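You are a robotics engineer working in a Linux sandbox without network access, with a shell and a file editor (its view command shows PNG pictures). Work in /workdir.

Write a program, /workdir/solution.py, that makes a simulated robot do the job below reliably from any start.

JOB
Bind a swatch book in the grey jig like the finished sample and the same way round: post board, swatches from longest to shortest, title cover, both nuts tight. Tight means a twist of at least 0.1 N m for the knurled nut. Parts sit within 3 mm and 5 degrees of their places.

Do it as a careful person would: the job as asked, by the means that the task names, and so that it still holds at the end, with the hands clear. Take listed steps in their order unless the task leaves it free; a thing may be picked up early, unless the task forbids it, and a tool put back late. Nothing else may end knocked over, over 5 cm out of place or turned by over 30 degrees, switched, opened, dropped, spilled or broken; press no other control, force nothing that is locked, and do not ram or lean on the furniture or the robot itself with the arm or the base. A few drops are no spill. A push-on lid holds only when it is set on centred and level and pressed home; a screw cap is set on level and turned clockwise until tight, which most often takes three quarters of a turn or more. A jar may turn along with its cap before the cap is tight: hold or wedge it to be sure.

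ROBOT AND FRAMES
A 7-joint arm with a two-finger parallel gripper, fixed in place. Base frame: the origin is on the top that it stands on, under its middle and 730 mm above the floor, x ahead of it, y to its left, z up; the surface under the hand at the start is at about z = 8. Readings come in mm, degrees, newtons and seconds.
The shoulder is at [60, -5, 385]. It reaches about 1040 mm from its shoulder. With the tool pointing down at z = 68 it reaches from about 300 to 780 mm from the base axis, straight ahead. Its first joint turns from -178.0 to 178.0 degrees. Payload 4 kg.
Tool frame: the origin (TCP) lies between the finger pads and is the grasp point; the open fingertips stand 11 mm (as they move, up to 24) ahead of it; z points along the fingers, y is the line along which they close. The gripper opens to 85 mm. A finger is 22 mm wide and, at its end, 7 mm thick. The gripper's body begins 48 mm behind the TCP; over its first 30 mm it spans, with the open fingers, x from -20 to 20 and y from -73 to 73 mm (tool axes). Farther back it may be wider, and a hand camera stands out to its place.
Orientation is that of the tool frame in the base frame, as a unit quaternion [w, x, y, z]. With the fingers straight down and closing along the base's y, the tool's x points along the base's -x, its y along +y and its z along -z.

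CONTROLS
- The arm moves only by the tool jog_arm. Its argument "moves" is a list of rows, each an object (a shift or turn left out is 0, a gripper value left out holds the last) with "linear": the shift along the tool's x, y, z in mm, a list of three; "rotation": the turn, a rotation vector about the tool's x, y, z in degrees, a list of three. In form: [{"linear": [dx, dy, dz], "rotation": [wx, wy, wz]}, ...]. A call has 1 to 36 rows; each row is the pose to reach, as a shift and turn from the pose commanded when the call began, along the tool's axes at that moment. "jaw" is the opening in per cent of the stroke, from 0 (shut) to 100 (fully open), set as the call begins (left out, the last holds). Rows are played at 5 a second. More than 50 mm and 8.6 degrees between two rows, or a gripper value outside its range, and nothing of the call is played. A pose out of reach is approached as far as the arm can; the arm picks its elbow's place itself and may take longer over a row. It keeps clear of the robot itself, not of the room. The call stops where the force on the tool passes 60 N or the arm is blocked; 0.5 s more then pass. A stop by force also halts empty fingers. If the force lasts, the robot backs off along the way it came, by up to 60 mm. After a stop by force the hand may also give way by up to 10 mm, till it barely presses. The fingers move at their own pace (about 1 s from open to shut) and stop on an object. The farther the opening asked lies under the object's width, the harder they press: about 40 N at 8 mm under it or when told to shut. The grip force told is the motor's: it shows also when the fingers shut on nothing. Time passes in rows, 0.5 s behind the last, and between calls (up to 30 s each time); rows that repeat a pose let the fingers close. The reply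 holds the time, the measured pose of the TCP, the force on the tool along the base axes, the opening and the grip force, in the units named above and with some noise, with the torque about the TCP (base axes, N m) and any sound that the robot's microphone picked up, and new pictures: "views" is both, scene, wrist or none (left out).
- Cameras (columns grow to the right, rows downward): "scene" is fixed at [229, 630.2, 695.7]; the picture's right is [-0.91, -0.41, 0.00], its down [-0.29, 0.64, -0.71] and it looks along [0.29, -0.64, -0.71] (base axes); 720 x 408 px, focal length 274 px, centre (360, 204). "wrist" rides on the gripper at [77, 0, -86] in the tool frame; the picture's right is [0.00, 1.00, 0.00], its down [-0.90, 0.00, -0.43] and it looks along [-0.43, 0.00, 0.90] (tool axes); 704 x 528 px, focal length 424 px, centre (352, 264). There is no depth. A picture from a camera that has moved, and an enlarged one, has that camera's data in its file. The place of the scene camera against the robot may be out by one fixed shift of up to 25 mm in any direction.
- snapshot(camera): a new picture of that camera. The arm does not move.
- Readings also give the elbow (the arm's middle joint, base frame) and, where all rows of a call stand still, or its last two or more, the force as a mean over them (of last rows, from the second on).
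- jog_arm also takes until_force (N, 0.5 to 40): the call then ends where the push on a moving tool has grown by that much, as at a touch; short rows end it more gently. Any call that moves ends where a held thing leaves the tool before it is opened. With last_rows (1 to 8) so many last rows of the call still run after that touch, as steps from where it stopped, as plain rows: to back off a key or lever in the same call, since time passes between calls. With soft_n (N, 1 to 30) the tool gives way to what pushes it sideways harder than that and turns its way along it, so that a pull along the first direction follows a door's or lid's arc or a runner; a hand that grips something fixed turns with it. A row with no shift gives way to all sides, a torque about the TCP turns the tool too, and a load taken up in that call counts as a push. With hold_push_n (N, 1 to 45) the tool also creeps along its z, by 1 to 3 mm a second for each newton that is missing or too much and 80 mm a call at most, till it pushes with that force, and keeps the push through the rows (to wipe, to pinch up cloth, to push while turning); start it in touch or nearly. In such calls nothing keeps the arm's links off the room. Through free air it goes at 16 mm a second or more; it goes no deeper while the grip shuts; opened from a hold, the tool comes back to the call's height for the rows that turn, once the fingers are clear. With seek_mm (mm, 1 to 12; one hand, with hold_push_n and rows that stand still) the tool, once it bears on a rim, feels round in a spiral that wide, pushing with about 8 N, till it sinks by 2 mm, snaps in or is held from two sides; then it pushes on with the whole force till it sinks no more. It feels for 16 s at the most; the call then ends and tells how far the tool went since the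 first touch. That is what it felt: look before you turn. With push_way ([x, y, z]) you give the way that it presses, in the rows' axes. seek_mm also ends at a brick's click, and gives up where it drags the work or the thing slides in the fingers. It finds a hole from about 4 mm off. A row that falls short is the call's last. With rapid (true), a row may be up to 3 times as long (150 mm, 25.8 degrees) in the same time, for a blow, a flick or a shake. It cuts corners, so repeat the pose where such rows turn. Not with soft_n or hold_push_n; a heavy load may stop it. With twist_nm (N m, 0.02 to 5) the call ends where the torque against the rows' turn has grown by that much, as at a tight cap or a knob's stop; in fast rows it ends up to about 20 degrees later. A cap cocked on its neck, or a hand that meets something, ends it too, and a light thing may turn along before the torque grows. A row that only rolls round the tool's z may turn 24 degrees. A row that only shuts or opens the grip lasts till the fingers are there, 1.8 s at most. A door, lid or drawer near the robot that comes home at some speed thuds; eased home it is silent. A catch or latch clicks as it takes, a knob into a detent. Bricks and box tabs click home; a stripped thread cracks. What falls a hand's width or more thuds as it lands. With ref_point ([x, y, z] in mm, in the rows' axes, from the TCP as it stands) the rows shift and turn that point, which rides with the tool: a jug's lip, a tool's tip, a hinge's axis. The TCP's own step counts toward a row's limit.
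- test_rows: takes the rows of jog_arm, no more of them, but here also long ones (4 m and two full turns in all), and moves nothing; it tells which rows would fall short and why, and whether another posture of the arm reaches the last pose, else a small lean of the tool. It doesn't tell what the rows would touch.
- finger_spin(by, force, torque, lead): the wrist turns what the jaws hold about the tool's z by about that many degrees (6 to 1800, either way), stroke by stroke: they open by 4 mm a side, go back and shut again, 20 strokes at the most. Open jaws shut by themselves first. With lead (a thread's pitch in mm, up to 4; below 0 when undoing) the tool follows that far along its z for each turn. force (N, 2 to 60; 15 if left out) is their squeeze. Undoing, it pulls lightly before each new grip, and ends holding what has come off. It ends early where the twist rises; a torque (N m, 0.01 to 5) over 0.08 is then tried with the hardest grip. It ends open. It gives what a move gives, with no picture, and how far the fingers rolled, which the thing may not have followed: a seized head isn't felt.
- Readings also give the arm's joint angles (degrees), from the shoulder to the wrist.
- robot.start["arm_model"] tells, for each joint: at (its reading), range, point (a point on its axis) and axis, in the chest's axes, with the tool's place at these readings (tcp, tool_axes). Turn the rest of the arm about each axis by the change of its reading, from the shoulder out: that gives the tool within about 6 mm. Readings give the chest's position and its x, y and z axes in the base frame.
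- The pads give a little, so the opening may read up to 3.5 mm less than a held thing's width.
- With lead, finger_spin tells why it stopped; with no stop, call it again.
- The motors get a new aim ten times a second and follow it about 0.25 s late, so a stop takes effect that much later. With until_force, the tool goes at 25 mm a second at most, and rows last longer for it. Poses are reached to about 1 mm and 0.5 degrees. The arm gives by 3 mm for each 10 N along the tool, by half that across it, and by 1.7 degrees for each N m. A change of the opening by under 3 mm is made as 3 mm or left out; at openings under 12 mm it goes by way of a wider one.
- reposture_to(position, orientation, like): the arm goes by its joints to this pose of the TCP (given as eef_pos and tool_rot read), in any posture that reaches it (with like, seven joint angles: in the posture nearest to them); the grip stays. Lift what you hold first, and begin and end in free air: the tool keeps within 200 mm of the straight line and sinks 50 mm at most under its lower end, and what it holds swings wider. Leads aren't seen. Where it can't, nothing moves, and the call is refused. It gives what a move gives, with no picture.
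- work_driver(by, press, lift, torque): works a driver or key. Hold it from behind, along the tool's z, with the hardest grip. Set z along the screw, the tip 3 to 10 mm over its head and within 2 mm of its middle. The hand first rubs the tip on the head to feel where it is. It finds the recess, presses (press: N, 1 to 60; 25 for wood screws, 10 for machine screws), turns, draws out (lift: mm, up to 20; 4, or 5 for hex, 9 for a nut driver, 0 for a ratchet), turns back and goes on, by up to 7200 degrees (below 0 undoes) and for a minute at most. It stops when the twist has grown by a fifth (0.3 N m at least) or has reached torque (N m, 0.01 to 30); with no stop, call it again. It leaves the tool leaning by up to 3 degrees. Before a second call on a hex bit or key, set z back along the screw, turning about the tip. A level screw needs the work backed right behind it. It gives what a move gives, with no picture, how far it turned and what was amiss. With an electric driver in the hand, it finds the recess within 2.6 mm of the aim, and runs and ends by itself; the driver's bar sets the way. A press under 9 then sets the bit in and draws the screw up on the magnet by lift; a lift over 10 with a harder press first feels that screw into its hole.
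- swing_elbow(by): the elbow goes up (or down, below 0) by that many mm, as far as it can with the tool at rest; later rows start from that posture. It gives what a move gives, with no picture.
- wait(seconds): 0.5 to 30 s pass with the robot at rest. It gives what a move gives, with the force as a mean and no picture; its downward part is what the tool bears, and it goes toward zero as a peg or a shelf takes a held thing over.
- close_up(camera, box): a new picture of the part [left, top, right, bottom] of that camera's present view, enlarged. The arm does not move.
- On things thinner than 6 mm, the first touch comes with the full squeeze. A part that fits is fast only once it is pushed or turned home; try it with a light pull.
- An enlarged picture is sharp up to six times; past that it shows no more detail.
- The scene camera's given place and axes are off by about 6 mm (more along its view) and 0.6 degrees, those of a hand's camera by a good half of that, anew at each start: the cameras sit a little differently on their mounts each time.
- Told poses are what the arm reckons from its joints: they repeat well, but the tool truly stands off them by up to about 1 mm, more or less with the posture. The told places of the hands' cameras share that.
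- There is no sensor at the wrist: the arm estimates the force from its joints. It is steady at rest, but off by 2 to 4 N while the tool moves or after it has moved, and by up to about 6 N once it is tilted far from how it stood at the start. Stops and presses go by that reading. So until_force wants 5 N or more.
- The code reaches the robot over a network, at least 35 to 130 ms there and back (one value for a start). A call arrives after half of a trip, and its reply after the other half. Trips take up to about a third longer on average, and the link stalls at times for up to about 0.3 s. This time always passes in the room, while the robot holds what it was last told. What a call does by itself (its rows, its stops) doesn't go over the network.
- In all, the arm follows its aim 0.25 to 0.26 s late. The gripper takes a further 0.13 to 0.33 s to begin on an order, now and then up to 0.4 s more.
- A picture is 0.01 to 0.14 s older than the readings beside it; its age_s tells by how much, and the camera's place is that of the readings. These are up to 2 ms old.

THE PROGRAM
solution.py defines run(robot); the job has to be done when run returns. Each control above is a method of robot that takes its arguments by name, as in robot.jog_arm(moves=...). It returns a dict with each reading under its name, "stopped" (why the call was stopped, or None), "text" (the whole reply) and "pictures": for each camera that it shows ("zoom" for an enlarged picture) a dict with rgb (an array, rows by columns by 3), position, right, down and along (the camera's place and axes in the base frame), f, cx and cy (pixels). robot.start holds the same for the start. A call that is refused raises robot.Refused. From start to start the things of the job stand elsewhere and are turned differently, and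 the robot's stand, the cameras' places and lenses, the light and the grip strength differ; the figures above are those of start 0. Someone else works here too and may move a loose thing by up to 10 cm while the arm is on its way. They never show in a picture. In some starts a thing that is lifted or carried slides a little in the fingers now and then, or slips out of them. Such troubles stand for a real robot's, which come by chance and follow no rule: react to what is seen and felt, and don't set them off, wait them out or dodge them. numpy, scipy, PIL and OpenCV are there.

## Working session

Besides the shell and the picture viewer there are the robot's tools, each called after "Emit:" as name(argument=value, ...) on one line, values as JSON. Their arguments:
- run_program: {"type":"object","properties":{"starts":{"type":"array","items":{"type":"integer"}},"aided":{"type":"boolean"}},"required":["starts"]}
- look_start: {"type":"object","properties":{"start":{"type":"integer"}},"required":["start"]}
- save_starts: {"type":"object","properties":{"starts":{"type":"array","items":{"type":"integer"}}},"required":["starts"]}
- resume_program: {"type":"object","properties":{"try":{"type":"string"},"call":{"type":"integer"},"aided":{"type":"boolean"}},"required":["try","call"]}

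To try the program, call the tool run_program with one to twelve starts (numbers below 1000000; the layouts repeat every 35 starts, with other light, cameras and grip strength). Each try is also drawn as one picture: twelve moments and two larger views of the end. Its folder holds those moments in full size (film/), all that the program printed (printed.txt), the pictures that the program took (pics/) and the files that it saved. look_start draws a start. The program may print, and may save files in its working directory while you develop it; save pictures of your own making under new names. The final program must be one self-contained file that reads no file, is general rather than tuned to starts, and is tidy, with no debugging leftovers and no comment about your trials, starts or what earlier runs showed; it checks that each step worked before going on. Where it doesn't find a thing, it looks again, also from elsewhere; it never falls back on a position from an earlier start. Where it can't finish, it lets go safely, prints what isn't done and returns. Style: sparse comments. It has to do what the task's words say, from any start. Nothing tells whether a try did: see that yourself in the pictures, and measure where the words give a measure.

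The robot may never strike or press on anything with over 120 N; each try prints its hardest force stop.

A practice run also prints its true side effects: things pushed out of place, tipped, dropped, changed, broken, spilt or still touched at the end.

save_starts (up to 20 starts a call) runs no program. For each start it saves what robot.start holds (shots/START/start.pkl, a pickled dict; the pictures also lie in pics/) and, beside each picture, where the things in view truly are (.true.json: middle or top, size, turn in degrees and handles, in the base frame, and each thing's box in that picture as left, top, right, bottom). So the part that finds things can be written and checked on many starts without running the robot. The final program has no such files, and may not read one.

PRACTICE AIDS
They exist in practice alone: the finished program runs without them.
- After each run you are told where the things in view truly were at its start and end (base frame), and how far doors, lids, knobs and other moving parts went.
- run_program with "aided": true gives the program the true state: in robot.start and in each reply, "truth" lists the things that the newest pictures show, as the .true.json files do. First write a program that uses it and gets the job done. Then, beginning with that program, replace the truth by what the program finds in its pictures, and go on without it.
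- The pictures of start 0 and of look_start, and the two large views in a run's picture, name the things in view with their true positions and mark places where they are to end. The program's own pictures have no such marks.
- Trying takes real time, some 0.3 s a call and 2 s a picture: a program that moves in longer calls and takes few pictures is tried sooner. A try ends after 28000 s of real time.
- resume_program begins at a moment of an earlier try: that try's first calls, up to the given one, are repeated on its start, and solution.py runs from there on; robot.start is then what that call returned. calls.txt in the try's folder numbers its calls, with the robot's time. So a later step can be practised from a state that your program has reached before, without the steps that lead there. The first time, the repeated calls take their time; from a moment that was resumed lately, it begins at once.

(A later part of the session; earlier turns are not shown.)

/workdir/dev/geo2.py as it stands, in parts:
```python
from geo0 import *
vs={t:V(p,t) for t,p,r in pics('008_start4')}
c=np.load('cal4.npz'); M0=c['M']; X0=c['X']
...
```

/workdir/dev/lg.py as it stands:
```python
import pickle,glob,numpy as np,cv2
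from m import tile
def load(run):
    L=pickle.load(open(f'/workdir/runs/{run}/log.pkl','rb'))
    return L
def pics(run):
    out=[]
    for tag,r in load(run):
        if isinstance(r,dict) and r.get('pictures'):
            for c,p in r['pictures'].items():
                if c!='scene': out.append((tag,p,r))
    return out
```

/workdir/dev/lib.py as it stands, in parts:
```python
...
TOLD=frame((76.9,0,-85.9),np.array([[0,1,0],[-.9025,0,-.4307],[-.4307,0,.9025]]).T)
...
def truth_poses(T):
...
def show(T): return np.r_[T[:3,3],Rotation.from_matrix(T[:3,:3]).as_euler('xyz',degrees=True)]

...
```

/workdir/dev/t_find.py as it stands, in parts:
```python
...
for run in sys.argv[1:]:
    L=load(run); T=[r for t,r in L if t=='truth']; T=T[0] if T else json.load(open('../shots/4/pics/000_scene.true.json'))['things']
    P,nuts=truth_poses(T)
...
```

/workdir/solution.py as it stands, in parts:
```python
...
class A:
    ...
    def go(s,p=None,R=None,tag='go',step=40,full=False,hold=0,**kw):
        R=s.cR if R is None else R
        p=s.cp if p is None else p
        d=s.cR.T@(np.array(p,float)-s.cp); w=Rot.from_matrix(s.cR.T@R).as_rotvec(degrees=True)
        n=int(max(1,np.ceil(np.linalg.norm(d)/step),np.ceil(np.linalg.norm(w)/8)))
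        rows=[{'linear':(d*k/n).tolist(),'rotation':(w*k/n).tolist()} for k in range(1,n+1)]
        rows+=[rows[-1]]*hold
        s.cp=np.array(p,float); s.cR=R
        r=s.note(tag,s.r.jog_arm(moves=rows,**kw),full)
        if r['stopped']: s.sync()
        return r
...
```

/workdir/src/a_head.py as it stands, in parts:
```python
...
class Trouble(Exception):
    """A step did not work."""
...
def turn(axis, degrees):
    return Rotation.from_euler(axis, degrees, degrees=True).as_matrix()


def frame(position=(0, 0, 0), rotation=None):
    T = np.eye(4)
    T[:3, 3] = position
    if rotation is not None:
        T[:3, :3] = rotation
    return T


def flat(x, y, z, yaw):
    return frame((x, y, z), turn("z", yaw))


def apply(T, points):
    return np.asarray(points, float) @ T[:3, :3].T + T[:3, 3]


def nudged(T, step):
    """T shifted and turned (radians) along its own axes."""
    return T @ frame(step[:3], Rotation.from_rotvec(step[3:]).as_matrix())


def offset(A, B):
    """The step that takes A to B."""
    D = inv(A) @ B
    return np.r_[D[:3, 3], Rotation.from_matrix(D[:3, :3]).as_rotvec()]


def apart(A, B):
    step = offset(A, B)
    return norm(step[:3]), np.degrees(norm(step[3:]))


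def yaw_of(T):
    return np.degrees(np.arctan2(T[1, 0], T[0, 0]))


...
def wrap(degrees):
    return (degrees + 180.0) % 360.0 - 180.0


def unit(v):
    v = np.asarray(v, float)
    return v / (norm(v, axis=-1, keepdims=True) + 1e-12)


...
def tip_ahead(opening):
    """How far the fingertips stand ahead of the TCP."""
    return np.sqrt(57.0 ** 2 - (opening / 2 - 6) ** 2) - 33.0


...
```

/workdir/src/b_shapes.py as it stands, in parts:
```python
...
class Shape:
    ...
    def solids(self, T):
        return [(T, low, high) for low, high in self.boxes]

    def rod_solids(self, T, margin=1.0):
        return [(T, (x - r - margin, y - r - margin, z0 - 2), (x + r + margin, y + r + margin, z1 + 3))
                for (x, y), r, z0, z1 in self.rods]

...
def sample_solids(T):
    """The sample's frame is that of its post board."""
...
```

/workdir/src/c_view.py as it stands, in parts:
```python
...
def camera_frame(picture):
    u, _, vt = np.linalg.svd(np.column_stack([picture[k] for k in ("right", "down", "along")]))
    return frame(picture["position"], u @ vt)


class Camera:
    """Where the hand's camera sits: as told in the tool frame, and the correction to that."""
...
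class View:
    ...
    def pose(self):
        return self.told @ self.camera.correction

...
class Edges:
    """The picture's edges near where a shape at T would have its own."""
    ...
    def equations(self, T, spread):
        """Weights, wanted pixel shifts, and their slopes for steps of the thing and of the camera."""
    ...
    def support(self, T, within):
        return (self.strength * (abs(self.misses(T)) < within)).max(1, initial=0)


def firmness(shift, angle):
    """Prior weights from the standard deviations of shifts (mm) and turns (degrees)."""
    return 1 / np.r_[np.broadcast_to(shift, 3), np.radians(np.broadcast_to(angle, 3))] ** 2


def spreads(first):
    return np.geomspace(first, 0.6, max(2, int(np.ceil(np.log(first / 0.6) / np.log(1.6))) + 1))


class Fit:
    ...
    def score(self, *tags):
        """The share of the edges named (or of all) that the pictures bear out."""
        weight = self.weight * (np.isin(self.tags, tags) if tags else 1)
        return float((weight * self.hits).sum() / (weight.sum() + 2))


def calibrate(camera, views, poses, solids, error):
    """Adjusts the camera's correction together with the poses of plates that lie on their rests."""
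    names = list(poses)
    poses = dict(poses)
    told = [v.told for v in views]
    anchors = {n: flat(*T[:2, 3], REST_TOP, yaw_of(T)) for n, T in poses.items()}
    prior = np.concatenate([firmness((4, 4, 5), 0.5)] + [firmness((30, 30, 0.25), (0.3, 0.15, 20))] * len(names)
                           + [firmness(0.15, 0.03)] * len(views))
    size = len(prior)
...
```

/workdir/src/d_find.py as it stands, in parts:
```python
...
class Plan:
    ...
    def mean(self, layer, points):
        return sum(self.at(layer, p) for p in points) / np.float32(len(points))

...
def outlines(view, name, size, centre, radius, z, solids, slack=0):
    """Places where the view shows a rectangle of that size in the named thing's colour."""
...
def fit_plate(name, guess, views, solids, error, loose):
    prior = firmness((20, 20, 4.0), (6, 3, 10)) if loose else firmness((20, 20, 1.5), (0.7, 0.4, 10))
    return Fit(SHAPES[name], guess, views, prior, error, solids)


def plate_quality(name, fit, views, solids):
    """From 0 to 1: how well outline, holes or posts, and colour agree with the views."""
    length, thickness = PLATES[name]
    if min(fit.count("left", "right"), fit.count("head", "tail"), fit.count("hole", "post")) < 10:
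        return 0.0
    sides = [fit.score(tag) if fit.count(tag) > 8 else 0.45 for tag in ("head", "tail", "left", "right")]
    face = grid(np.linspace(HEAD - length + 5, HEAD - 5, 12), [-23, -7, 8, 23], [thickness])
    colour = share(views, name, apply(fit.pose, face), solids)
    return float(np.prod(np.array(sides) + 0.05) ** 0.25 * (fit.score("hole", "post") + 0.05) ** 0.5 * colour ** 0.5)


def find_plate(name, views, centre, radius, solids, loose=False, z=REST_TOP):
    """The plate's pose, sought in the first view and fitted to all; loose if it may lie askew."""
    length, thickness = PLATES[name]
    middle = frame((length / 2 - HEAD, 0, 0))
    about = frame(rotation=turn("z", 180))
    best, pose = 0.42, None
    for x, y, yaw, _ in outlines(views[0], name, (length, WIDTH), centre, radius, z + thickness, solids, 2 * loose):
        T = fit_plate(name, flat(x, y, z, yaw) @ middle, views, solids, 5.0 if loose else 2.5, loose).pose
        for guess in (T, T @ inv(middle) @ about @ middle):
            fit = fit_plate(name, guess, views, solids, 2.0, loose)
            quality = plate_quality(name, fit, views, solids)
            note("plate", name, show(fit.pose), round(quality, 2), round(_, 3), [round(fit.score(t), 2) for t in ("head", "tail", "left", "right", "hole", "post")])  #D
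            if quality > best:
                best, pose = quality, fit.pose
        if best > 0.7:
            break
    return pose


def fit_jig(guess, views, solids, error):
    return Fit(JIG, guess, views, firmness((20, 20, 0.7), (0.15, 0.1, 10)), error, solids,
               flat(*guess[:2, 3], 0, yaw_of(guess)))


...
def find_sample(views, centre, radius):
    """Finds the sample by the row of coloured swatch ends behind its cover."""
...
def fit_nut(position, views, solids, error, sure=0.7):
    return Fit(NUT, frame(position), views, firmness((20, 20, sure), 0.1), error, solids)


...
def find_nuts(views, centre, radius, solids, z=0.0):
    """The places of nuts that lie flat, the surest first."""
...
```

```bash
cd /workdir; python3 - <<'E'
p='/workdir/src/c_view.py'; s=open(p).read()
i=s.index('def calibrate(')
s=s[:i]+'''def calibrate(camera, sightings, solids):
    """Adjusts the camera's correction so that the sightings (name, view, pose) of resting plates agree.

    Returns the share of their edges that then fit.
    """
    views = list(dict.fromkeys(view for _, view, _ in sightings))
    poses = {name: flat(*T[:2, 3], REST_TOP, yaw_of(T)) for name, _, T in sightings}
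    names, anchors, told = list(poses), dict(poses), [v.told for v in views]
    prior = np.concatenate([firmness((4, 4, 5), 0.5)] + [firmness((30, 30, 0.25), (0.3, 0.15, 20))] * len(names)
                           + [firmness(0.15, 0.03)] * len(views))
    edges = [Edges(view, SHAPES[name], T, 1.5, solids) for name, view, T in sightings]
    for spread in [*spreads(25.0), 0.6]:
        if spread < 1:
            edges = [Edges(view, SHAPES[name], poses[name], 2 * spread + 0.5, solids) for name, view, _ in sightings]
        for _ in range(3):
            back = [offset(camera.correction, np.eye(4))] + [offset(poses[n], anchors[n]) for n in names]
            back += [offset(v.told, T) for v, T in zip(views, told)]
            matrix, vector = np.diag(prior), prior * np.concatenate(back)
            for (name, view, _), e in zip(sightings, edges):
                weight, wanted, own, eye = e.equations(poses[name], spread)
                slopes = np.c_[eye, own, eye]
                blocks = (0, 1 + names.index(name), 1 + len(names) + views.index(view))
                index = np.concatenate([np.arange(6 * k, 6 * k + 6) for k in blocks])
                matrix[np.ix_(index, index)] += slopes.T @ (slopes * weight[:, None])
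                vector[index] += slopes.T @ (weight * wanted)
            steps = np.linalg.solve(matrix, vector).reshape(-1, 6)
            camera.correction = nudged(camera.correction, steps[0])
            for name, step in zip(names, steps[1:]):
                poses[name] = nudged(poses[name], step)
            for view, step in zip(views, steps[1 + len(names):]):
                view.told = nudged(view.told, step)
    agreement = np.concatenate([e.support(poses[s[0]], 0.9) for s, e in zip(sightings, edges)]).mean()
    for view, T in zip(views, told):
        view.told = T
    return float(agreement)


'''
open(p,'w').write(s)
E
cat > dev/t_cal.py <<'E'
from lib import *
for run in ['007_start0','007_start3','007_start14','007_start25','007_start8','007_start16','008_start4']:
    L=load(run); T=[r for t,r in L if t=='truth']; T=T[0] if T else json.load(open('../shots/4/pics/000_scene.true.json'))['things']
    P,nuts=truth_poses(T)
    cam=Camera(TOLD); ps=pics(run); c=np.array([520,40,0.])
    vs=[View(p,85.2,cam) for t,p,r in ps[:5]]
    t0=time.time()
    S=find_sample(vs[:1],c,520); sol=sample_solids(S) if S is not None else []
    si=[(n,v,find_plate(n,[v],c,520,sol)) for v in vs for n in SWATCHES]
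    si=[s for s in si if s[2] is not None]
    bad=[(s[0],vs.index(s[1])) for s in si if apart(s[2],P[s[0]])[0]>15]
    t1=time.time(); ag=calibrate(cam,si,sol)
    print(run,show(cam.correction),round(ag,2),len(si),[sum(s[1] is v for s in si) for v in vs],bad,round(t1-t0,1),round(time.time()-t1,1))
    print('   old',show(pickle.load(open(f'cal_{run}.pkl','rb'))[0]))
    pickle.dump(cam.correction,open(f'cor_{run}.pkl','wb'))
E
cd dev; python3 t_cal.py
```

```text
007_start0 [ 0.66  0.2   3.86 -0.33  0.08  0.03] 0.92 21 [7, 5, 2, 4, 3] [('orange swatch', 1), ('orange swatch', 3)] 9.4 0.2
   old [ 0.58  0.54  3.8  -0.28  0.1   0.04]
007_start3 [ 0.83  1.28  0.4  -0.33  0.09 -0.17] 0.93 17 [6, 5, 2, 2, 2] [('orange swatch', 1)] 9.3 0.2
   old [ 1.01  1.58  0.55 -0.3   0.05 -0.15]
007_start14 [-2.71 -1.5  -1.86 -0.53 -0.12 -0.05] 0.93 17 [5, 4, 2, 2, 4] [('yellow swatch', 1)] 9.8 0.2
   old [-2.45 -1.45 -1.78 -0.52 -0.15 -0.04]
007_start25 [-2.54 -1.38  6.32  0.22  0.05 -0.24] 0.93 21 [7, 5, 2, 4, 3] [('orange swatch', 1), ('orange swatch', 3)] 10.3 0.2
   old [-1.95 -0.56  5.92  0.34 -0.   -0.16]
007_start8 [ 3.04 -2.11  0.55 -0.29 -0.01 -0.01] 0.81 21 [6, 5, 3, 3, 4] [('orange swatch', 0), ('orange swatch', 1), ('orange swatch', 3), ('yellow swatch', 4)] 9.7 0.2
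   old [ 3.61 -2.4   0.23 -0.37 -0.02  0.08]
007_start16 [ 2.45 -3.49 -1.83  0.08 -0.42  0.2 ] 0.95 20 [6, 5, 2, 4, 3] [('orange swatch', 0), ('orange swatch', 1), ('orange swatch', 3), ('red swatch', 4)] 9.3 0.2
   old [ 2.45 -3.53 -1.99  0.08 -0.41  0.2 ]
008_start4 [ 0.43  1.01 -4.42 -0.3   0.45 -0.19] 0.95 25 [7, 3, 5, 6, 4] [] 9.8 0.2
   old [ 0.49  1.07 -4.22 -0.29  0.45 -0.18]
```

```bash
cd /workdir/dev; python3 - <<'E'
from lib import *
X=[]
for s in range(38):
    r=pickle.load(open(f'../shots/{s}/start.pkl','rb')); q=r['tool_rot']
    T=frame(r['eef_pos'],Rotation.from_quat([*q[1:],q[0]]).as_matrix())
    X.append(np.r_[offset(TOLD,inv(T)@camera_frame(r['pictures']['wrist']))*[1,1,1,57.3,57.3,57.3],r['pictures']['wrist']['f'],r['eef_pos'],r['joint angles'],r['chest position']])
X=np.array(X); print(X.mean(0)); print(X.std(0)); print(X.min(0)); print(X.max(0))
# sill
run='007_start3'; cam=Camera(TOLD); cam.correction=pickle.load(open(f'cor_{run}.pkl','rb')); ps=pics(run)
print(ps[0][2]['text'])
R=[]
for k,row,lo,hi in((0,200,470,510),(1,200,640,680)):
    v=View(ps[k][1],85,cam); g=np.abs(np.diff(v.signal[row-3:row+4,lo:hi,0].mean(0))); u=lo+g.argmax()+.5
    d=v.pose[:3,:3]@np.r_[(np.array([u,row])-v.centre)/v.focal,1]; R.append((v.eye,d)); print(u,v.eye,d)
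A=np.array([[R[0][1][1],-R[1][1][1]],[R[0][1][2],-R[1][1][2]]]); t=np.linalg.solve(A,(R[1][0]-R[0][0])[1:]); print(R[0][0]+t[0]*R[0][1])
E
```

```text
[  0.03   0.07   0.03   0.02   0.    -0.03 424.   453.33  57.97 295.43   6.83  31.15  -1.77  91.68   0.21  63.71  19.11   0.01  -0.   384.81]
[  0.23   0.44   0.23   0.07   0.06   0.05   0.    88.84 229.29  36.18  27.29   6.31  35.39   8.94  20.29   7.54 135.3    0.1    0.1    0.08]
[  -0.6    -2.14   -0.49   -0.1    -0.13   -0.13  424.    181.5  -344.6   238.5   -57.5    17.1   -57.3    77.5   -32.7    46.7  -149.     -0.2    -0.2   384.6 ]
[  0.3    0.68   0.54   0.17   0.13   0.06 424.   570.9  424.   348.    69.5   43.    51.3  110.6   37.2   76.2  151.9    0.2    0.2  384.9 ]
t: 11.9
eef_pos: [469.8, 40.0, 460.1]
tool_rot: [-0.001, 0.976, 0.001, 0.217]
force: [1.2, 0.3, -1.3]
mean force: [0.78, 0.29, -0.97]
ft_torque: [-0.11, 0.06, 0.02]
width: 85.3
gripper_force: 0.1
joint angles: [-4.1, -3.3, -11.0, 105.0, 2.7, 53.3, -8.1]
elbow: [33.8, -3.9, 805.2]
joints allow a turn about the tool's z of: [170.0, -180.0]
chest position: [-0.1, -0.1, 384.8]
chest axes: [[1.0, 0.0, 0.0], [0.0, 1.0, 0.0], [0.0, 0.0, 1.0]]
491.5 [501.82  39.07 570.21] [ 0.14 -0.33 -1.  ]
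656.5 [741.02 136.97 409.91] [ 0.14 -0.72 -1.  ]
[ 577.93 -142.16   21.88]
```

```bash
cd /workdir; cat > src/e_arm.py <<'E'
# ---------------------------------------------------------------- the arm

STROKE = 85.2
WRIST = 309.5
ELBOW_UP = np.array([0.0, 25.0, 0.0, 90.0, 0.0, 60.0, 0.0])


def down(yaw, pitch=0.0):
    """Fingers down and leaning out by pitch, with the camera on the side that yaw points to."""
    return turn("z", yaw) @ turn("y", -pitch) @ np.diag([1.0, -1.0, -1.0])


def raised(T, by):
    return frame(by * UP) @ T


def backed(T, by):
    return T @ frame(-by * UP)


def between(A, B, t):
    return nudged(A, t * offset(A, B))


class Arm:
    def __init__(self, robot):
        self.robot = robot
        self.read(robot.start)
        self.aim = self.pose
        self.shoulder = np.array(robot.start["chest position"]) + robot.start["arm_model"]["point"][1]
        self.mounts = [inv(self.pose) @ camera_frame(robot.start["pictures"]["wrist"])]
        self.camera = Camera(self.mounts[0])

    def read(self, reply):
        w, x, y, z = reply["tool_rot"]
        self.pose = frame(reply["eef_pos"], Rotation.from_quat([x, y, z, w]).as_matrix())
        self.reply = reply
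        self.opening = float(reply["width"])
        self.force = np.array(reply.get("mean force") or reply["force"], float)
        self.joints = np.array(reply["joint angles"], float)

    def bearing(self, point):
        return np.degrees(np.arctan2(point[1] - self.shoulder[1], point[0] - self.shoulder[0]))

    def roll_of(self, T):
        return wrap(np.degrees(np.arctan2(T[0, 1], -T[1, 1])) - self.bearing(T[:3, 3]))

    def strain(self, *poses):
        """Zero where the arm is at ease, and over one where it may fall short."""
        worst = 0.0
        for T in poses:
            wrist = backed(T, WRIST)[:3, 3] - self.shoulder
            outward = wrist[:2] @ unit(T[:2, 3] - self.shoulder[:2])
            worst = max(worst, (295 - outward) / 25, (norm(wrist) - 680) / 30, (abs(self.roll_of(T)) - 110) / 40)
        return worst

    def play(self, poses, **options):
        rows = [offset(self.aim, T) for T in poses]
        self.read(self.robot.jog_arm(
            moves=[{"linear": r[:3].tolist(), "rotation": np.degrees(r[3:]).tolist()} for r in rows], **options))
        if not self.reply["stopped"]:
            self.aim = poses[-1]
            return True
        # The aim stays on the rows' line, however far the arm gives.
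        line = [between(A, B, t) for A, B in zip([self.aim] + poses, poses) for t in np.linspace(0, 1, 9)]
        self.aim = min(line, key=lambda T: norm(offset(T, self.pose) * (1, 1, 1, 50, 50, 50)))
        if apart(self.aim, self.pose)[0] > 3:
            self.aim = self.pose
        return False

    def rows_to(self, goals, step):
        poses = [self.aim]
        for goal in goals:
            start = poses[-1]
            if abs(self.roll_of(goal) - self.roll_of(start)) > 150:
                middle = (start[:3, 3] + goal[:3, 3]) / 2
                legs = [frame(middle, down(self.bearing(middle))), goal]
            else:
                legs = [goal]
            for leg in legs:
                start = poses[-1]
                shift, angle = apart(start, leg)
                count = int(max(1, np.ceil(shift / step), np.ceil(angle / 7)))
                poses += [between(start, leg, (k + 1) / count) for k in range(count)]
        return poses[1:]

    def move(self, *goals, step=40.0, hold=0, opening=None, free=True, **options):
        """Goes through the goals on straight lines, and checks that it got there."""
        poses = self.rows_to(goals, step)
        poses += poses[-1:] * hold
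        jaw = {} if opening is None else {"jaw": float(np.clip(100 * opening / STROKE, 0, 100))}
        while poses:
            count = next((k for k, T in enumerate(poses) if k == 36 or apart(self.aim, T)[1] > 150), len(poses))
            now, poses = poses[:count], poses[count:]
            if not self.play(now, **jaw, **({} if poses else options)):
                raise Trouble(f"the arm stopped: {self.reply['stopped']}")
            shift, angle = apart(self.aim, self.pose)
            if shift > 8 or angle > 4:
                self.aim = self.pose
                raise Trouble("the arm fell short")
        if free and (shift > 2.0 or angle > 1.2):
            self.aim = self.pose

    def feel(self, goal, force=6.0, step=2.0, **options):
        """Goes slowly towards goal; tells whether it touched something on the way."""
        poses = self.rows_to([goal], max(step, apart(self.aim, goal)[0] / 35))
        return not self.play(poses, until_force=force, **options)

    def grip(self, opening):
        rows = int(abs(opening - self.opening) / 14) + 3
        self.move(self.aim, hold=rows, opening=opening, free=False)

    def look(self, *goals, **options):
        self.move(*(goals or [self.aim]), hold=3, views="wrist", **options)
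        picture = self.reply["pictures"]["wrist"]
        if not self.camera.calibrated:
            self.mounts.append(inv(self.pose) @ camera_frame(picture))
            self.camera.told = nudged(self.mounts[0], np.median([offset(self.mounts[0], T) for T in self.mounts], 0))
        return View(picture, self.opening, self.camera)

    def reposture(self, T):
        x, y, z, w = Rotation.from_matrix(T[:3, :3]).as_quat().tolist()
        like = ELBOW_UP + (-self.bearing(T[:3, 3]) * 0, 0, 0, 0, 0, 0, self.roll_of(T))
        like[0] = self.bearing(T[:3, 3])
        self.read(self.robot.reposture_to(position=T[:3, 3].tolist(), orientation=[w, x, y, z], like=like.tolist()))
        self.aim = T if apart(T, self.pose)[0] < 2 else self.pose


E
cat > dev/debug.py <<'E'
import time as _time, pickle as _pickle
np.set_printoptions(suppress=True, linewidth=200, precision=2)
_OUT = open("log.txt", "w"); _PICS = []; _T0 = _time.time(); _N = [0]
def show(T): return None if T is None else np.r_[T[:3, 3], Rotation.from_matrix(T[:3, :3]).as_euler('xyz', degrees=True)]
def note(*a): print("   ", *a, file=_OUT, flush=True)
def say(*a): print("##", *a, file=_OUT, flush=True)
def keep(tag, obj): _PICS.append((tag, obj))
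class Proxy:
    def __init__(s, robot): s._r = robot; s.start = robot.start; s.Refused = robot.Refused
    def __getattr__(s, name):
        f = getattr(s._r, name)
        def call(**kw):
            r = f(**kw); _N[0] += 1
            opt = {k: (len(v) if k == 'moves' else (round(v, 1) if isinstance(v, float) else v)) for k, v in kw.items() if k not in ('position', 'orientation', 'like')}
            if 'eef_pos' in r:
                print(_N[0], name, opt, 't', r['t'], r['eef_pos'], 'F', r['force'], 'M', r['ft_torque'], 'w', r['width'], r['gripper_force'], 'q', [round(q) for q in r['joint angles']], r['stopped'] or '', file=_OUT, flush=True)
                known = ('t', 'eef_pos', 'tool_rot', 'force', 'mean force', 'ft_torque', 'width', 'gripper_force', 'joint angles', 'elbow', 'chest position', 'chest axes', "joints allow a turn about the tool's z of")
                extra = [l for l in r['text'].splitlines() if l.split(':')[0] not in known]
                if extra: print('      TEXT', ' | '.join(extra)[:600], file=_OUT, flush=True)
            else: print(_N[0], name, opt, r['text'][:600], file=_OUT, flush=True)
            if r.get('pictures'):
                q = dict(r); q['pictures'] = {c: {k: (cv2.imencode('.png', v)[1] if k == 'rgb' else v) for k, v in p.items()} for c, p in r['pictures'].items()}
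                _PICS.append((_N[0], q))
                for t in r.get('truth', []) if isinstance(r.get('truth'), list) else []:
                    key = (t['name'], tuple(t.get('size', ()))); val = (t['centre'], t.get('yaw'), t.get('tilt'), t.get('foot_top_z'))
                    if val not in _SEEN.setdefault(key, []):
                        _SEEN[key] = _SEEN[key][-1 if 'nut' in key[0] else 99:] + [val]; print('      TRUTH', key, val, file=_OUT, flush=True)
            return r
        return call
_SEEN = {}
_run = run
def run(robot):
    import traceback
    try: _run(Proxy(robot))
    except BaseException:
        traceback.print_exc(file=_OUT); print(traceback.format_exc()[-600:])
    finally:
        say('real', round(_time.time() - _T0)); _pickle.dump(_PICS, open('pics.pkl', 'wb'))
E
cat > build.py <<'E'
import glob,sys,re
src=''.join(open(f).read() for f in sorted(glob.glob('/workdir/src/*.py')))
if 'final' in sys.argv:
    src=''.join(l for l in src.splitlines(True) if not l.rstrip().endswith('#D'))
else:
    for f in sys.argv[1:]: src+='\n'+open(f).read()
    src+='\n'+open('/workdir/dev/debug.py').read()
compile(src,'solution.py','exec')
open('/workdir/solution.py','w').write(src.rstrip()+'\n')
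print(len(src.splitlines()),'lines')
E
python3 - <<'E'
import pickle
L=pickle.load(open('/workdir/runs/007_start3/log.pkl','rb'))
for t,r in L:
    if isinstance(r,dict) and 'eef_pos' in r: print(t,r['eef_pos'],r['joint angles'],r['elbow'])
print(r.keys())
E
```

```text
go [479.9, 59.4, 329.8] [-24.9, 27.4, -48.1, 95.6, 21.7, 66.8, 151.3] [229.2, -85.9, 761.0]
rep [480.3, 60.2, 329.6] [-0.7, 20.5, -11.9, 96.5, 4.7, 63.3, -12.6] [205.8, -6.9, 779.0]
high [469.8, 40.0, 460.1] [-4.1, -3.3, -11.0, 105.0, 2.7, 53.3, -8.1] [33.8, -3.9, 805.2]
far [708.8, 137.9, 300.0] [9.9, 37.6, -8.4, 78.9, 17.7, 40.6, -26.5] [313.1, 38.9, 719.2]
roll0 [538.9, 137.6, 219.8] [6.8, 37.7, -14.7, 91.0, 11.4, 52.7, -25.3] [314.9, 25.1, 719.0]
roll+ [539.0, 138.1, 219.8] [-4.8, 41.9, -34.8, 90.4, 27.2, 56.5, 41.6] [337.0, -30.0, 701.0]
roll- [538.5, 137.8, 220.0] [20.7, 36.4, 7.7, 91.9, -6.1, 51.9, -90.5] [295.8, 83.3, 723.0]
jig [487.0, 137.8, 152.4] [30.5, 33.7, 10.3, 125.1, 30.8, 3.5, -53.1] [265.0, 114.0, 734.0]
board [448.7, 169.0, 143.8] [43.6, 34.4, 17.6, 129.2, 27.0, 0.0, -57.3] [237.1, 160.9, 731.0]
sw164 [311.0, 127.4, 124.1] [5.6, 37.2, -20.6, 128.1, 14.9, 26.5, -46.2] [311.9, 19.2, 721.1]
sw134 [698.6, -9.6, 112.7] [-3.8, 52.5, -8.1, 87.7, 27.3, 22.2, -33.8] [392.0, -28.0, 642.1]
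sw114 [742.4, 239.3, 112.6] [21.3, 62.7, -6.3, 61.7, 25.6, 41.4, -50.6] [410.0, 131.0, 578.8]
sw94 [304.9, 212.4, 124.0] [31.9, 34.7, -11.1, 128.6, 18.1, 18.6, -67.3] [265.9, 121.0, 731.1]
nut [605.9, 104.4, 98.7] [5.8, 47.7, -7.2, 106.0, 37.6, 8.1, -35.5] [368.9, 26.0, 669.1]
nut [558.9, 73.8, 99.1] [8.5, 44.2, 0.4, 116.2, 37.2, -0.6, -37.0] [350.9, 37.9, 685.9]
dict_keys(['stopped', 'text', 't', 'eef_pos', 'tool_rot', 'force', 'mean force', 'ft_torque', 'width', 'gripper_force', 'joint angles', 'elbow', "joints allow a turn about the tool's z of", 'chest position', 'chest axes', 'truth', 'pictures'])
```

```bash
cd /workdir; python3 - <<'E'
p='/workdir/src/e_arm.py'; s=open(p).read()
s=s.replace('''        like = ELBOW_UP + (-self.bearing(T[:3, 3]) * 0, 0, 0, 0, 0, 0, self.roll_of(T))
        like[0] = self.bearing(T[:3, 3])
''','''        like = ELBOW_UP + (self.bearing(T[:3, 3]), 0, 0, 0, 0, 0, self.roll_of(T))
''')
open(p,'w').write(s)
p='/workdir/src/d_find.py'; s=open(p).read()
a=s.index('def find_plate('); b=s.index('def fit_jig')
s=s[:a]+'''def find_plate(name, views, centre, radius, solids, loose=False, z=REST_TOP):
    """The plate's pose, sought in the first view and fitted to all; loose if it may lie askew."""
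    length, thickness = PLATES[name]
    middle = frame((length / 2 - HEAD, 0, 0))
    about = frame(rotation=turn("z", 180))
    rivals = [other for other in SWATCHES if abs(PLATES[other][0] - length) == 10]
    best, pose = 0.42, None
    for x, y, yaw, _ in outlines(views[0], name, (length, WIDTH), centre, radius, z + thickness, solids, 2 * loose):
        T = fit_plate(name, flat(x, y, z, yaw) @ middle, views, solids, 5.0 if loose else 2.5, loose).pose
        for guess in (T, T @ inv(middle) @ about @ middle):
            quality, T = judge_plate(name, guess, views, solids, loose)
            if quality > best and all(judge_plate(other, T, views, solids, loose)[0] < quality for other in rivals):
                best, pose = quality, T
        if best > 0.7:
            break
    return pose


'''+s[b:]
s=s.replace('''def plate_quality(name, fit, views, solids):
    """From 0 to 1: how well outline, holes or posts, and colour agree with the views."""
    length, thickness = PLATES[name]
''','''def judge_plate(name, guess, views, solids, loose):
    fit = fit_plate(name, guess, views, solids, 2.0, loose)
    note("plate", name, show(fit.pose), round(plate_quality(name, fit, views, solids), 2), [round(fit.score(t), 2) for t in ("head", "tail", "left", "right", "hole", "post")]) if plate_quality(name, fit, views, solids) > 0.3 else 0  #D
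    return plate_quality(name, fit, views, solids), fit.pose


def plate_quality(name, fit, views, solids):
    """From 0 to 1: how well outline, holes or posts, and colour agree with the views."""
    length, thickness = PLATES[name]
''')
s=s.replace("[-23, -7, 8, 23], [thickness])","[-24, -21, -9, 24], [thickness])")
open(p,'w').write(s)
E
cat > dev/exp1.py <<'E'
HOVER=135
def cloud(name,T): return SHAPES[name].solids(T)
def first(finder,views,*a,**k):
    for i in range(len(views)):
        r=finder([views[i]]+views[:i]+views[i+1:],*a,**k)
        if r is not None and len(r): return r
def survey(arm):
    arm.move(frame((480,60,330),arm.aim[:3,:3]),opening=STROKE)
    arm.reposture(frame((480,60,330),down(0)))
    v=arm.look(frame((470,40,460),down(0,25))); c=np.array([520,40,0.])
    S=find_sample([v],c,520); sol=sample_solids(S) if S is not None else []
    P={n:find_plate(n,[v],c,520,sol) for n in SWATCHES}; X=np.array([T[:3,3] for T in P.values() if T is not None])
    c=(X.min(0)+X.max(0))/2*(1,1,0); cx,cy=c[:2]; say('centre',c)
    vs=[v]
    for p,R in (((cx-30,cy,440),down(0,25)),((cx+150,cy,300),down(0,25)),((cx,cy,260),down(80)),((cx-60,cy,230),down(0)),((cx,cy,260),down(-80))):
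        vs.append(arm.look(frame(p,R)))
    for v in vs: v.tool=v.told@inv(arm.camera.told)
    S=first(find_sample,vs[1:],c,450); sol=sample_solids(S)
    P={n:first(lambda V:find_plate(n,V[:1],c,420,sol),vs) for n in SWATCHES}
    si=[(n,v,find_plate(n,[v],P[n][:3,3],70,sol)) for v in vs for n in SWATCHES]
    si=[s for s in si if s[2] is not None]
    ag=calibrate(arm.camera,si,sol); arm.camera.calibrated=True
    say('cal',show(arm.camera.correction),ag,len(si),show(arm.camera.told))
    vs=vs[1:]
    S=first(find_sample,vs,c,450); sol=sample_solids(S)
    for n in PLATES: P[n]=first(lambda V:find_plate(n,V,c,450,sol,n==BOARD),vs); say(n,show(P[n]))
    sol2=sol+cloud(BOARD,P[BOARD])+SHAPES[BOARD].rod_solids(P[BOARD])
    J=first(find_jig,vs,c,200,sol2); say('jig',show(J),'sample',show(S))
    if J[:3,0]@S[:3,0]<0: J=J@flat(0,0,0,180)
    N=[]
    for v in vs:
        for n in find_nuts([v],c,500,sol2):
            if all(norm(n-m)>15 for m in N): N.append(n)
    say('nuts',N)
    return P,J,S,N
def snap(T,z): return flat(T[0,3],T[1,3],z,yaw_of(T))
def board(arm,P,J,S):
    sol=sample_solids(S); goal=J@BOARD_IN_JIG; A=P[BOARD]
    def plan(A):
        G=[frame((-31,-15,38),down(y,p)) for y in range(-180,180,10) for p in (0,)]
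        return min(G,key=lambda g:arm.strain(A@g,goal@g,backed(A@g,100))*100+abs(wrap(yaw_of(g)))*.3+abs(arm.roll_of(A@g))*.3+abs(arm.roll_of(goal@g))*.3)
    g=plan(A); say('grip',show(g))
    v=arm.look(backed(A@g,150))
    A=find_plate(BOARD,[v],apply(A,(-40,0,0)),40,sol,True); say('board close',show(A))
    v=arm.look(backed(A@g,50),opening=30)
    f=fit_plate(BOARD,A,[v],sol,1.5,True); A=f.pose; say('board closer',show(A),f.score(),f.score('post'))
    arm.move(backed(A@g,40))
    say('touch',arm.feel(A@g,step=4))
    arm.grip(0)
    v=arm.look(raised(arm.aim,10),raised(arm.aim,80),step=15)
    f=fit_plate(BOARD,v.tool@inv(g),[v],[],2.5,True); g=inv(f.pose)@v.tool; say('held',show(g),f.score(),f.score('post'))
    v=arm.look(raised(goal@g,75),raised(goal@g,16),step=25)
    f=fit_plate(BOARD,v.tool@inv(g),[v],[],1.5,True); g=inv(f.pose)@v.tool; say('held',show(g),f.score(),f.score('post'))
    fj=fit_jig(J,[v],cloud(BOARD,f.pose),1.5); say('jig',show(fj.pose),fj.score('plate'),fj.score('stop'))
    goal=snap(fj.pose,0)@BOARD_IN_JIG
    arm.move(raised(goal@g,10),hold=2)
    say('touch',arm.feel(raised(goal@g,-2),step=1.5))
    v=arm.look(free=False); f=fit_plate(BOARD,v.tool@inv(g),[v],[],1.5,True); say('down',show(inv(goal)@f.pose))
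    arm.grip(30)
    v=arm.look(backed(arm.aim,70),opening=STROKE)
    f=fit_plate(BOARD,goal,[v],[],1.5,True); say('placed',show(inv(goal)@f.pose),f.score(),f.score('post'))
    return snap(f.pose,8)
def swatch(arm,name,P,book,top,S):
    sol=sample_solids(S); L,t=PLATES[name]; A=P[name]; goal=raised(book,LEVEL[name]); x=HEAD-L/2
    def mk(p): return frame((x,0,-1.0+11*abs(np.sin(np.radians(p)))*.45),down(0,p))@frame((0,0,-tip_ahead(54)))
    g=min((mk(p) for p in sorted(range(-30,31,2),key=abs)),key=lambda g:round(max(0,arm.strain(A@g,goal@g,backed(A@g,120),raised(goal@g,60))),2))
    say(name,'grip',show(g))
    arm.move(raised(arm.aim,max(0,HOVER-arm.aim[2,3])))
    v=arm.look(backed(A@g,125),opening=68)
    A=find_plate(name,[v],apply(A,(x,0,0)),40,sol); say('close',show(A))
    v=arm.look(backed(A@g,25))
    f=fit_plate(name,A,[v],sol,1.5,False); A=snap(f.pose,8); say('closer',show(f.pose),f.score(),f.score('hole'))
    arm.move(backed(A@g,15))
    say('touch',arm.feel(A@g,step=3))
    arm.grip(49)
    v=arm.look(raised(arm.aim,10),raised(arm.aim,80),step=15)
    f=fit_plate(name,v.tool@inv(g),[v],[],2.5,True); g=inv(f.pose)@v.tool; say('held',show(g),f.score(),f.score('hole'))
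    above=raised(book,POST_TOP+8)
    v=arm.look(raised(above@frame((-30,45,0))@g,25),step=25)
    f=fit_plate(name,v.tool@inv(g),[v],[],1.5,True); g=inv(f.pose)@v.tool; say('held',show(g),f.score(),f.score('hole'))
    fb=Fit(BOOKS[top],book,[v],firmness((3,3,1.5),(.1,.1,2)),1.5,cloud(name,f.pose)); say('book',show(inv(book)@fb.pose),fb.score(),fb.score('post'),fb.count('post'))
    b=snap(fb.pose,8); above=raised(b,POST_TOP+6)
    v=arm.look(raised(above@g,10),above@g,step=15)
    f=fit_plate(name,v.tool@inv(g),[v],[],1.5,True); g=inv(f.pose)@v.tool; say('held',show(g),'off',show(inv(above)@f.pose),f.score(),f.score('hole'))
    arm.move(above@g,hold=1)
    say('touch',arm.feel(raised(b,LEVEL[name]-1)@g,step=2))
    v=arm.look(free=False); f=fit_plate(name,v.tool@inv(g),[v],[],1.5,True); say('down',show(inv(goal)@f.pose))
    if f.pose[2,3]>8+POST_TOP-6: raise Trouble('not on')
    arm.grip(66)
    v=arm.look(backed(arm.aim,30),raised(backed(arm.aim,30),50),opening=STROKE)
    f=fit_plate(name,goal,[v],[],2.5,True); say('placed',show(inv(goal)@f.pose),f.score())
    return book
def nut(arm,n,book,pin,S):
    R=down(0); h=tip_ahead(20)+3
    arm.move(raised(arm.aim,max(0,HOVER-arm.aim[2,3])))
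    v=arm.look(frame(n+(0,0,140),R),opening=60)
    n=find_nuts([v],n,40,sample_solids(S))[0]; say('nut',n)
    v=arm.look(frame(n*(1,1,0)+(0,0,h+30),R),opening=40)
    f=fit_nut(n,[v],[],1.5); n=f.pose[:3,3]; say('nut',n,f.score('rim'),f.score('hole'))
    arm.move(frame(n*(1,1,0)+(0,0,h+15),R),opening=32)
    say('touch',arm.feel(frame(n*(1,1,0)+(0,0,h),R),step=3))
    arm.grip(14)
    v=arm.look(raised(arm.aim,10),raised(arm.aim,80),step=15)
    f=fit_nut(apply(v.tool,(0,0,h)),[v],[],1.5,1.0); say('held',apply(inv(v.tool),f.pose[:3,3]),f.score('rim'),f.score('hole'),f.count('rim'),f.count('hole'))
    p=apply(book,(*pin,POST_TOP))
    arm.move(frame(p+(0,0,h+25),R),step=25)
    v=arm.look(frame(p+(0,0,h+5),R))
    say('touch',arm.feel(frame(p+(0,0,h-9),R),step=1.5))
    arm.look(free=False)
    for k in range(4):
        arm.read(arm.robot.finger_spin(by=1800,force=15,torque=.16,lead=1.0)); arm.aim=arm.pose
        arm.look()
        if arm.reply['eef_pos'][2]<8+BOOK_TOP+h+.3: break
    arm.grip(40)
    arm.look(raised(arm.aim,70))
def run(robot):
    arm=Arm(robot); P,J,S,N=survey(arm)
    book=board(arm,P,J,S); top=BOARD
    for name in [*SWATCHES,COVER]:
        book=swatch(arm,name,P,book,top,S); top=name
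    for n,pin in zip(N,PINS): nut(arm,n,book,pin,S)
E
python3 build.py dev/exp1.py
```

```text
1042 lines
```

Emit:
run_program(starts=[10], aided=true)

```text
start 10: the program ran to its end; ended at 650 s after 172 calls; force stops 0; side effects: none; picture: runs/009_start10/film.png
truly, at the start (base frame, mm): post board middle [520.0, 281.0, 31.0], turned -172.0 degrees; paper swatch middle [271.0, 141.0, 10.0], turned 159.0 degrees; paper swatch middle [736.0, 194.0, 10.0], turned -177.0 degrees; paper swatch middle [331.0, 298.0, 10.0], turned 159.0 degrees; paper swatch middle [745.0, 26.0, 10.0], turned -177.0 degrees; paper swatch middle [241.0, 63.0, 10.0], turned 159.0 degrees; paper swatch middle [732.0, 278.0, 10.0], turned -177.0 degrees; paper swatch middle [741.0, 110.0, 10.0], turned -177.0 degrees; title cover middle [301.0, 220.0, 10.0], turned 159.0 degrees; knurled nut middle [495.0, 204.0, 6.0], turned 2.0 degrees; knurled nut middle [435.0, 85.0, 6.0], turned 93.0 degrees; slat rest middle [508.0, 294.0, 4.0], turned -161.0 degrees; slat rest middle [286.0, 180.0, 4.0], turned 159.0 degrees; slat rest middle [739.0, 152.0, 4.0], turned -177.0 degrees; finished sample middle [526.0, -40.0, 37.0], turned -175.0 degrees
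truly, at the end (base frame, mm): post board middle [530.0, 140.0, 31.0], turned 180.0 degrees; paper swatch middle [535.0, 140.0, 13.0], turned 180.0 degrees; paper swatch middle [540.0, 140.0, 18.0], turned 180.0 degrees; paper swatch middle [545.0, 140.0, 22.0], turned -180.0 degrees; paper swatch middle [550.0, 140.0, 27.0], turned -180.0 degrees; paper swatch middle [555.0, 140.0, 31.0], turned -180.0 degrees; paper swatch middle [560.0, 140.0, 36.0], turned -180.0 degrees; paper swatch middle [565.0, 140.0, 40.0], turned -180.0 degrees; title cover middle [570.0, 139.0, 44.0], turned -180.0 degrees; knurled nut middle [601.0, 125.0, 51.0], turned -1.0 degrees; knurled nut middle [435.0, 85.0, 6.0], turned 93.0 degrees; finished sample middle [526.0, -40.0, 37.0], turned -175.0 degrees; slat rest middle [508.0, 294.0, 4.0], turned -161.0 degrees; slat rest middle [739.0, 152.0, 4.0], turned -177.0 degrees; slat rest middle [286.0, 181.0, 4.0], turned 159.0 degrees
truly, parts that move: second left window sash turns from 0 (shut) to 80 (open) degrees: 0 at the start, 0 to 0 on the way, 0 at the end
```

```bash
cd /workdir/runs/009_start10; ls; grep -n "##" log.txt | cut -c1-170; cat printed.txt | tail
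```

```text
calls.txt
film
film.png
log.txt
pics
pics.pkl
printed.txt
solution.py
31:## centre [515.28 158.02   0.  ]
112:## cal [ 2.68  4.52 10.38 -0.13  0.09  0.04] 0.9402444362640381 30 [ 77.2   -0.02 -85.75 -25.56   0.01  90.02]
116:## post board [558.81 286.97   7.3    0.08   0.22   7.83]
119:## purple swatch [302.99 128.42   8.08   0.87  -0.02 -20.7 ]
122:## blue swatch [766.17 195.56   7.47   0.19   0.13   2.88]
124:## green swatch [353.42 289.24   8.07   0.24  -0.15 -20.78]
128:## yellow swatch [764.61  26.91   7.67   0.46  -0.09   3.03]
132:## orange swatch [253.36  56.37   6.67   0.15   0.57 -20.99]
135:## pink swatch [741.95 278.57   7.38   0.46   0.1    2.92]
138:## red swatch [745.43 110.38   7.79   0.84  -0.07   2.9 ]
141:## title cover [300.26 219.5    7.94  -0.1    0.03 -20.78]
146:## jig [529.75 139.93  -0.15   0.09   0.03   0.02] sample [566.65 -45.81  27.04   0.62  -0.66   4.98]
156:## nuts [array([494.48, 204.17,  -0.04]), array([434.38,  85.07,  -0.04])]
157:## grip [-31. -15.  38. 180.   0.  20.]
163:## board close [558.94 286.81   8.29   0.28  -0.04   7.82]
167:## board closer [559.38 286.71   8.11   0.21   0.03   7.83] 0.9321516729932924 0.9242131519317627
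170:## touch False
176:## held [-31.24 -15.08  38.4  179.92  -0.06  20.14] 0.9708856662987789 0.918546478161637
181:## held [-31.23 -15.07  38.32 179.91  -0.02  20.1 ] 0.8938232940850239 0.9252781465415555
182:## jig [530.68 140.36  -0.22   0.02  -0.1   -0.2 ] 0.8660038395594525 0.756875320945097
186:## touch True
191:## down [-0.07  0.46  2.59  0.37 -1.05  0.27]
197:## placed [-0.58  0.03  0.57  0.1   0.03  0.19] 0.9366485198514651 0.9275704916034425
198:## purple swatch grip [-30.16   0.    19.59 180.    14.     0.  ]
203:## close [303.89 129.15   8.41   0.06  -0.1  -20.79]
205:## closer [303.75 128.83   8.18  -0.15   0.02 -20.8 ] 0.94138746466157 0.7333438028307522
208:## touch False
212:## held [ -30.74   -0.16   19.85 -179.84   13.81    0.16] 0.9188953954988802 0.6748087046777501
216:## held [ -30.7    -0.17   19.89 -179.84   13.79    0.19] 0.9198588535032222 0.6935038247748333
217:## book [-0.22 -0.09 -0.33  0.03  0.01  0.02] 0.9176073941461582 0.8609952972738782 39
221:## held [ -30.65   -0.19   19.91 -179.82   13.79    0.17] off [-0.16 -0.03  0.01  0.19  0.08 -0.18] 0.9285806519254832 0.7177299423252835
224:## touch False
230:## down [ 0.18  0.1   0.61  0.15  0.04 -0.16]
236:## placed [-0.02  0.2   0.47 -0.06  0.1   0.01] 0.9310833829821963
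237:## blue swatch grip [-32.09   0.    19.4  180.    -6.     0.  ]
243:## close [766.44 195.46   8.33   0.02  -0.19   2.88]
246:## closer [766.26 195.45   8.11  -0.1    0.02   2.9 ] 0.9857224737343036 0.9390915246570811
249:## touch False
254:## held [ -32.67   -0.46   19.68 -179.02   -6.1    -0.16] 0.922776793109046 0.7021176271578845
259:## held [ -32.69   -0.39   19.74 -179.22   -6.13   -0.1 ] 0.9073637909359402 0.6404428867732778
260:## book [-0.26  0.35  0.25 -0.01  0.01  0.02] 0.9299843127468983 0.8975745449631902 53
264:## held [ -32.76   -0.68   19.61 -178.47   -6.1    -0.22] off [-0.29  0.59 -0.15 -0.85 -0.12  0.02] 0.9012356502038461 0.6603427003411686
267:## touch False
272:## down [-0.29  0.24  0.62  0.99  0.07  0.07]
279:## placed [-0.27  0.06  0.33  0.15 -0.02  0.05] 0.9060163035204536
280:## green swatch grip [-25.     0.    18.99 180.     0.     0.  ]
285:## close [353.9  289.39   8.36  -0.26  -0.02 -20.79]
288:## closer [354.11 289.69   7.82  -0.06  -0.01 -20.79] 0.9571502075895019 0.7878523994894588
291:## touch False
297:## held [-25.3   -0.05  18.86 179.93   0.03   0.13] 0.9334976603219538 0.693422464763417
301:## held [ -25.35   -0.08   18.87 -179.96   -0.05    0.14] 0.9313276936242609 0.6948517210343305
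302:## book [-0.17  0.4  -0.1   0.02  0.01  0.06] 0.9111319797461112 0.903848972766911 49
307:## held [ -25.39   -0.11   18.87 -179.93    0.05    0.1 ] off [-0.35  0.36  0.52 -0.06 -0.14 -0.24] 0.9385634745344703 0.7222714178702411
310:## touch False
318:## down [-0.13  0.98  0.2   0.    0.09 -0.19]
327:## placed [-0.17  0.45  0.44  0.1  -0.05  0.25] 0.9429137412782597
328:## yellow swatch grip [-20.7    0.    19.15 180.    -2.     0.  ]
335:## close [764.93  27.1    8.69  -0.11  -0.04   2.89]
337:## closer [764.96  27.15   8.2   -0.02   0.08   2.89] 0.9719846519556913 0.8817431383273181
340:## touch False
344:## held [ -21.17   -0.16   19.16 -179.79   -2.23   -0.04] 0.9594074959878798 0.847554120947333
348:## held [-21.15   0.05  19.18 179.76  -2.21   0.02] 0.9227287506128287 0.763141863486346
349:## book [-0.52  0.26 -0.93  0.03  0.01  0.15] 0.8663477792459376 0.8483760365668465 81
354:## held [ -21.11   -0.27   19.18 -179.53   -2.04   -0.04] off [-0.37  1.03  0.69 -0.73 -0.21  0.18] 0.8255889620873835 0.7974120983306099
357:## touch False
365:## down [-0.1   0.59  0.33  0.03  0.08  0.32]
372:## placed [-0.3   0.18  0.89  0.52 -0.09  0.33] 0.9321167860497636
373:## orange swatch grip [ -6.24   0.    19.14 180.    26.     0.  ]
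379:## close [255.56  57.2    8.7    0.16  -0.05 -20.8 ]
381:## closer [255.67  57.58   8.09  -0.07   0.06 -20.8 ] 0.9841363519348956 0.93975788880797
384:## touch False
388:## held [ -6.09  -0.01  19.44 179.85  26.03   0.02] 0.9521079300676735 0.8221369035103742
393:## held [ -6.04  -0.04  19.47 179.88  26.02   0.05] 0.8823742885805642 0.7394744543468251
394:## book [-1.29 -0.2  -0.43  0.04  0.06  0.34] 0.842860521018594 0.8377307357781745 38
399:## held [ -6.06  -0.07  19.49 179.9   26.02   0.08] off [0.25 0.74 0.82 0.03 0.11 0.16] 0.9311731596594875 0.7982531645718742
403:## touch True
409:## down [-0.94  0.38  1.91  0.1   0.04  0.55]
415:## placed [-0.92  0.34  0.5   1.31  0.47  0.54] 0.8545225118908635
416:## pink swatch grip [-13.47   0.    19.55 180.   -10.     0.  ]
422:## close [742.06 278.36   8.37  -0.15   0.08   2.9 ]
424:## closer [742.29 278.43   8.32   0.06   0.06   2.9 ] 0.8842785005889288 0.8817085360779482
427:## touch False
431:## held [-13.78   0.03  19.41 179.7  -10.21   0.05] 0.804642360895238 0.7335687858216903
435:## held [ -13.46   -0.81   19.81 -177.74   -9.09   -0.49] 0.6330726593601662 0.6960447562091491
436:## book [-0.8   0.08 -0.64 -0.03  0.05  0.62] 0.8795441027508029 0.8740872097642798 58
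441:## held [ -13.74   -0.09   19.26 -179.99  -10.09   -0.  ] off [-0.28  0.32 -0.14  2.23  1.04 -0.27] 0.9289425163404316 0.8063177238492405
444:## touch False
455:## down [-0.78  0.47  0.77  0.16  0.15  0.82]
462:## placed [-0.72  0.61  0.29  0.15  0.14  0.73] 0.9393052131210159
463:## red swatch grip [ -5.7    0.    19.15 180.    -2.     0.  ]
469:## close [745.54 110.23   8.56   0.2   -0.27   2.91]
471:## closer [745.66 110.55   8.07   0.15  -0.19   2.9 ] 0.9547965594797857 0.8223251945832196
474:## touch False
478:## held [  -5.95   -0.11   18.81 -179.91   -1.98    0.05] 0.8918719705580046 0.6341089974431431
482:## held [  -5.97   -0.15   18.88 -179.78   -2.02    0.01] 0.9084796323638619 0.6879299440804649
483:## book [-0.56  0.31 -0.43 -0.04  0.07  0.63] 0.7750767430092426 0.6837202045335724 53
488:## held [  -5.96   -0.17   18.75 -179.78   -1.94   -0.01] off [-0.37  0.12  0.13 -0.05  0.07 -0.02] 0.9166704436514294 0.719949319082148
491:## touch False
498:## down [-0.12  0.31  0.42 -0.12  0.18  0.62]
506:## placed [-0.29  0.5   0.27  0.25 -0.17  0.59] 0.9041648105064004
507:## title cover grip [  0.     0.    18.99 180.     0.     0.  ]
511:## close [301.   219.67   8.01  -0.05  -0.05 -20.77]
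514:## closer [301.02 219.71   8.19  -0.05  -0.03 -20.8 ] 0.9402143742293342 0.8482715171926162
517:## touch False
522:## held [  -0.09   -0.13   19.52 -179.94    0.03    0.07] 0.9113745309236482 0.67207952282008
527:## held [ -0.08  -0.08  19.58 179.97  -0.02   0.07] 0.9011996073985663 0.6955112078610588
528:## book [-0.48  0.08 -0.59 -0.03 -0.01  0.45] 0.8714188760432013 0.7627477728087326 39
533:## held [ -0.11  -0.08  19.54 179.93  -0.     0.06] off [-0.45  0.03 -0.1   0.02 -0.08 -0.19] 0.8797445616384191 0.6150233675451839
536:## touch False
545:## down [0.5  0.22 0.15 0.1  0.59 0.14]
552:## placed [ 3.02  1.72 11.7   0.24 -7.37  0.08] 0.6466145946216868
557:## nut [495.2  204.5    0.39]
561:## nut [495.94 204.41   1.29] 0.8946342106708414 0.937878726159825
564:## touch False
570:## held [-0.21 -0.08 26.26] 0.9234318849113252 0.900625698706683 40 32
578:## touch True
631:## nut [434.83  85.31   0.27]
635:## nut [435.72  85.33   1.01] 0.9388127590382739 0.937624421189813
639:## touch True
644:## held [-0.26  0.65 26.91] 0.05551664155664975 0.05560743710135713 25 32
649:## touch False
690:## real 955
```

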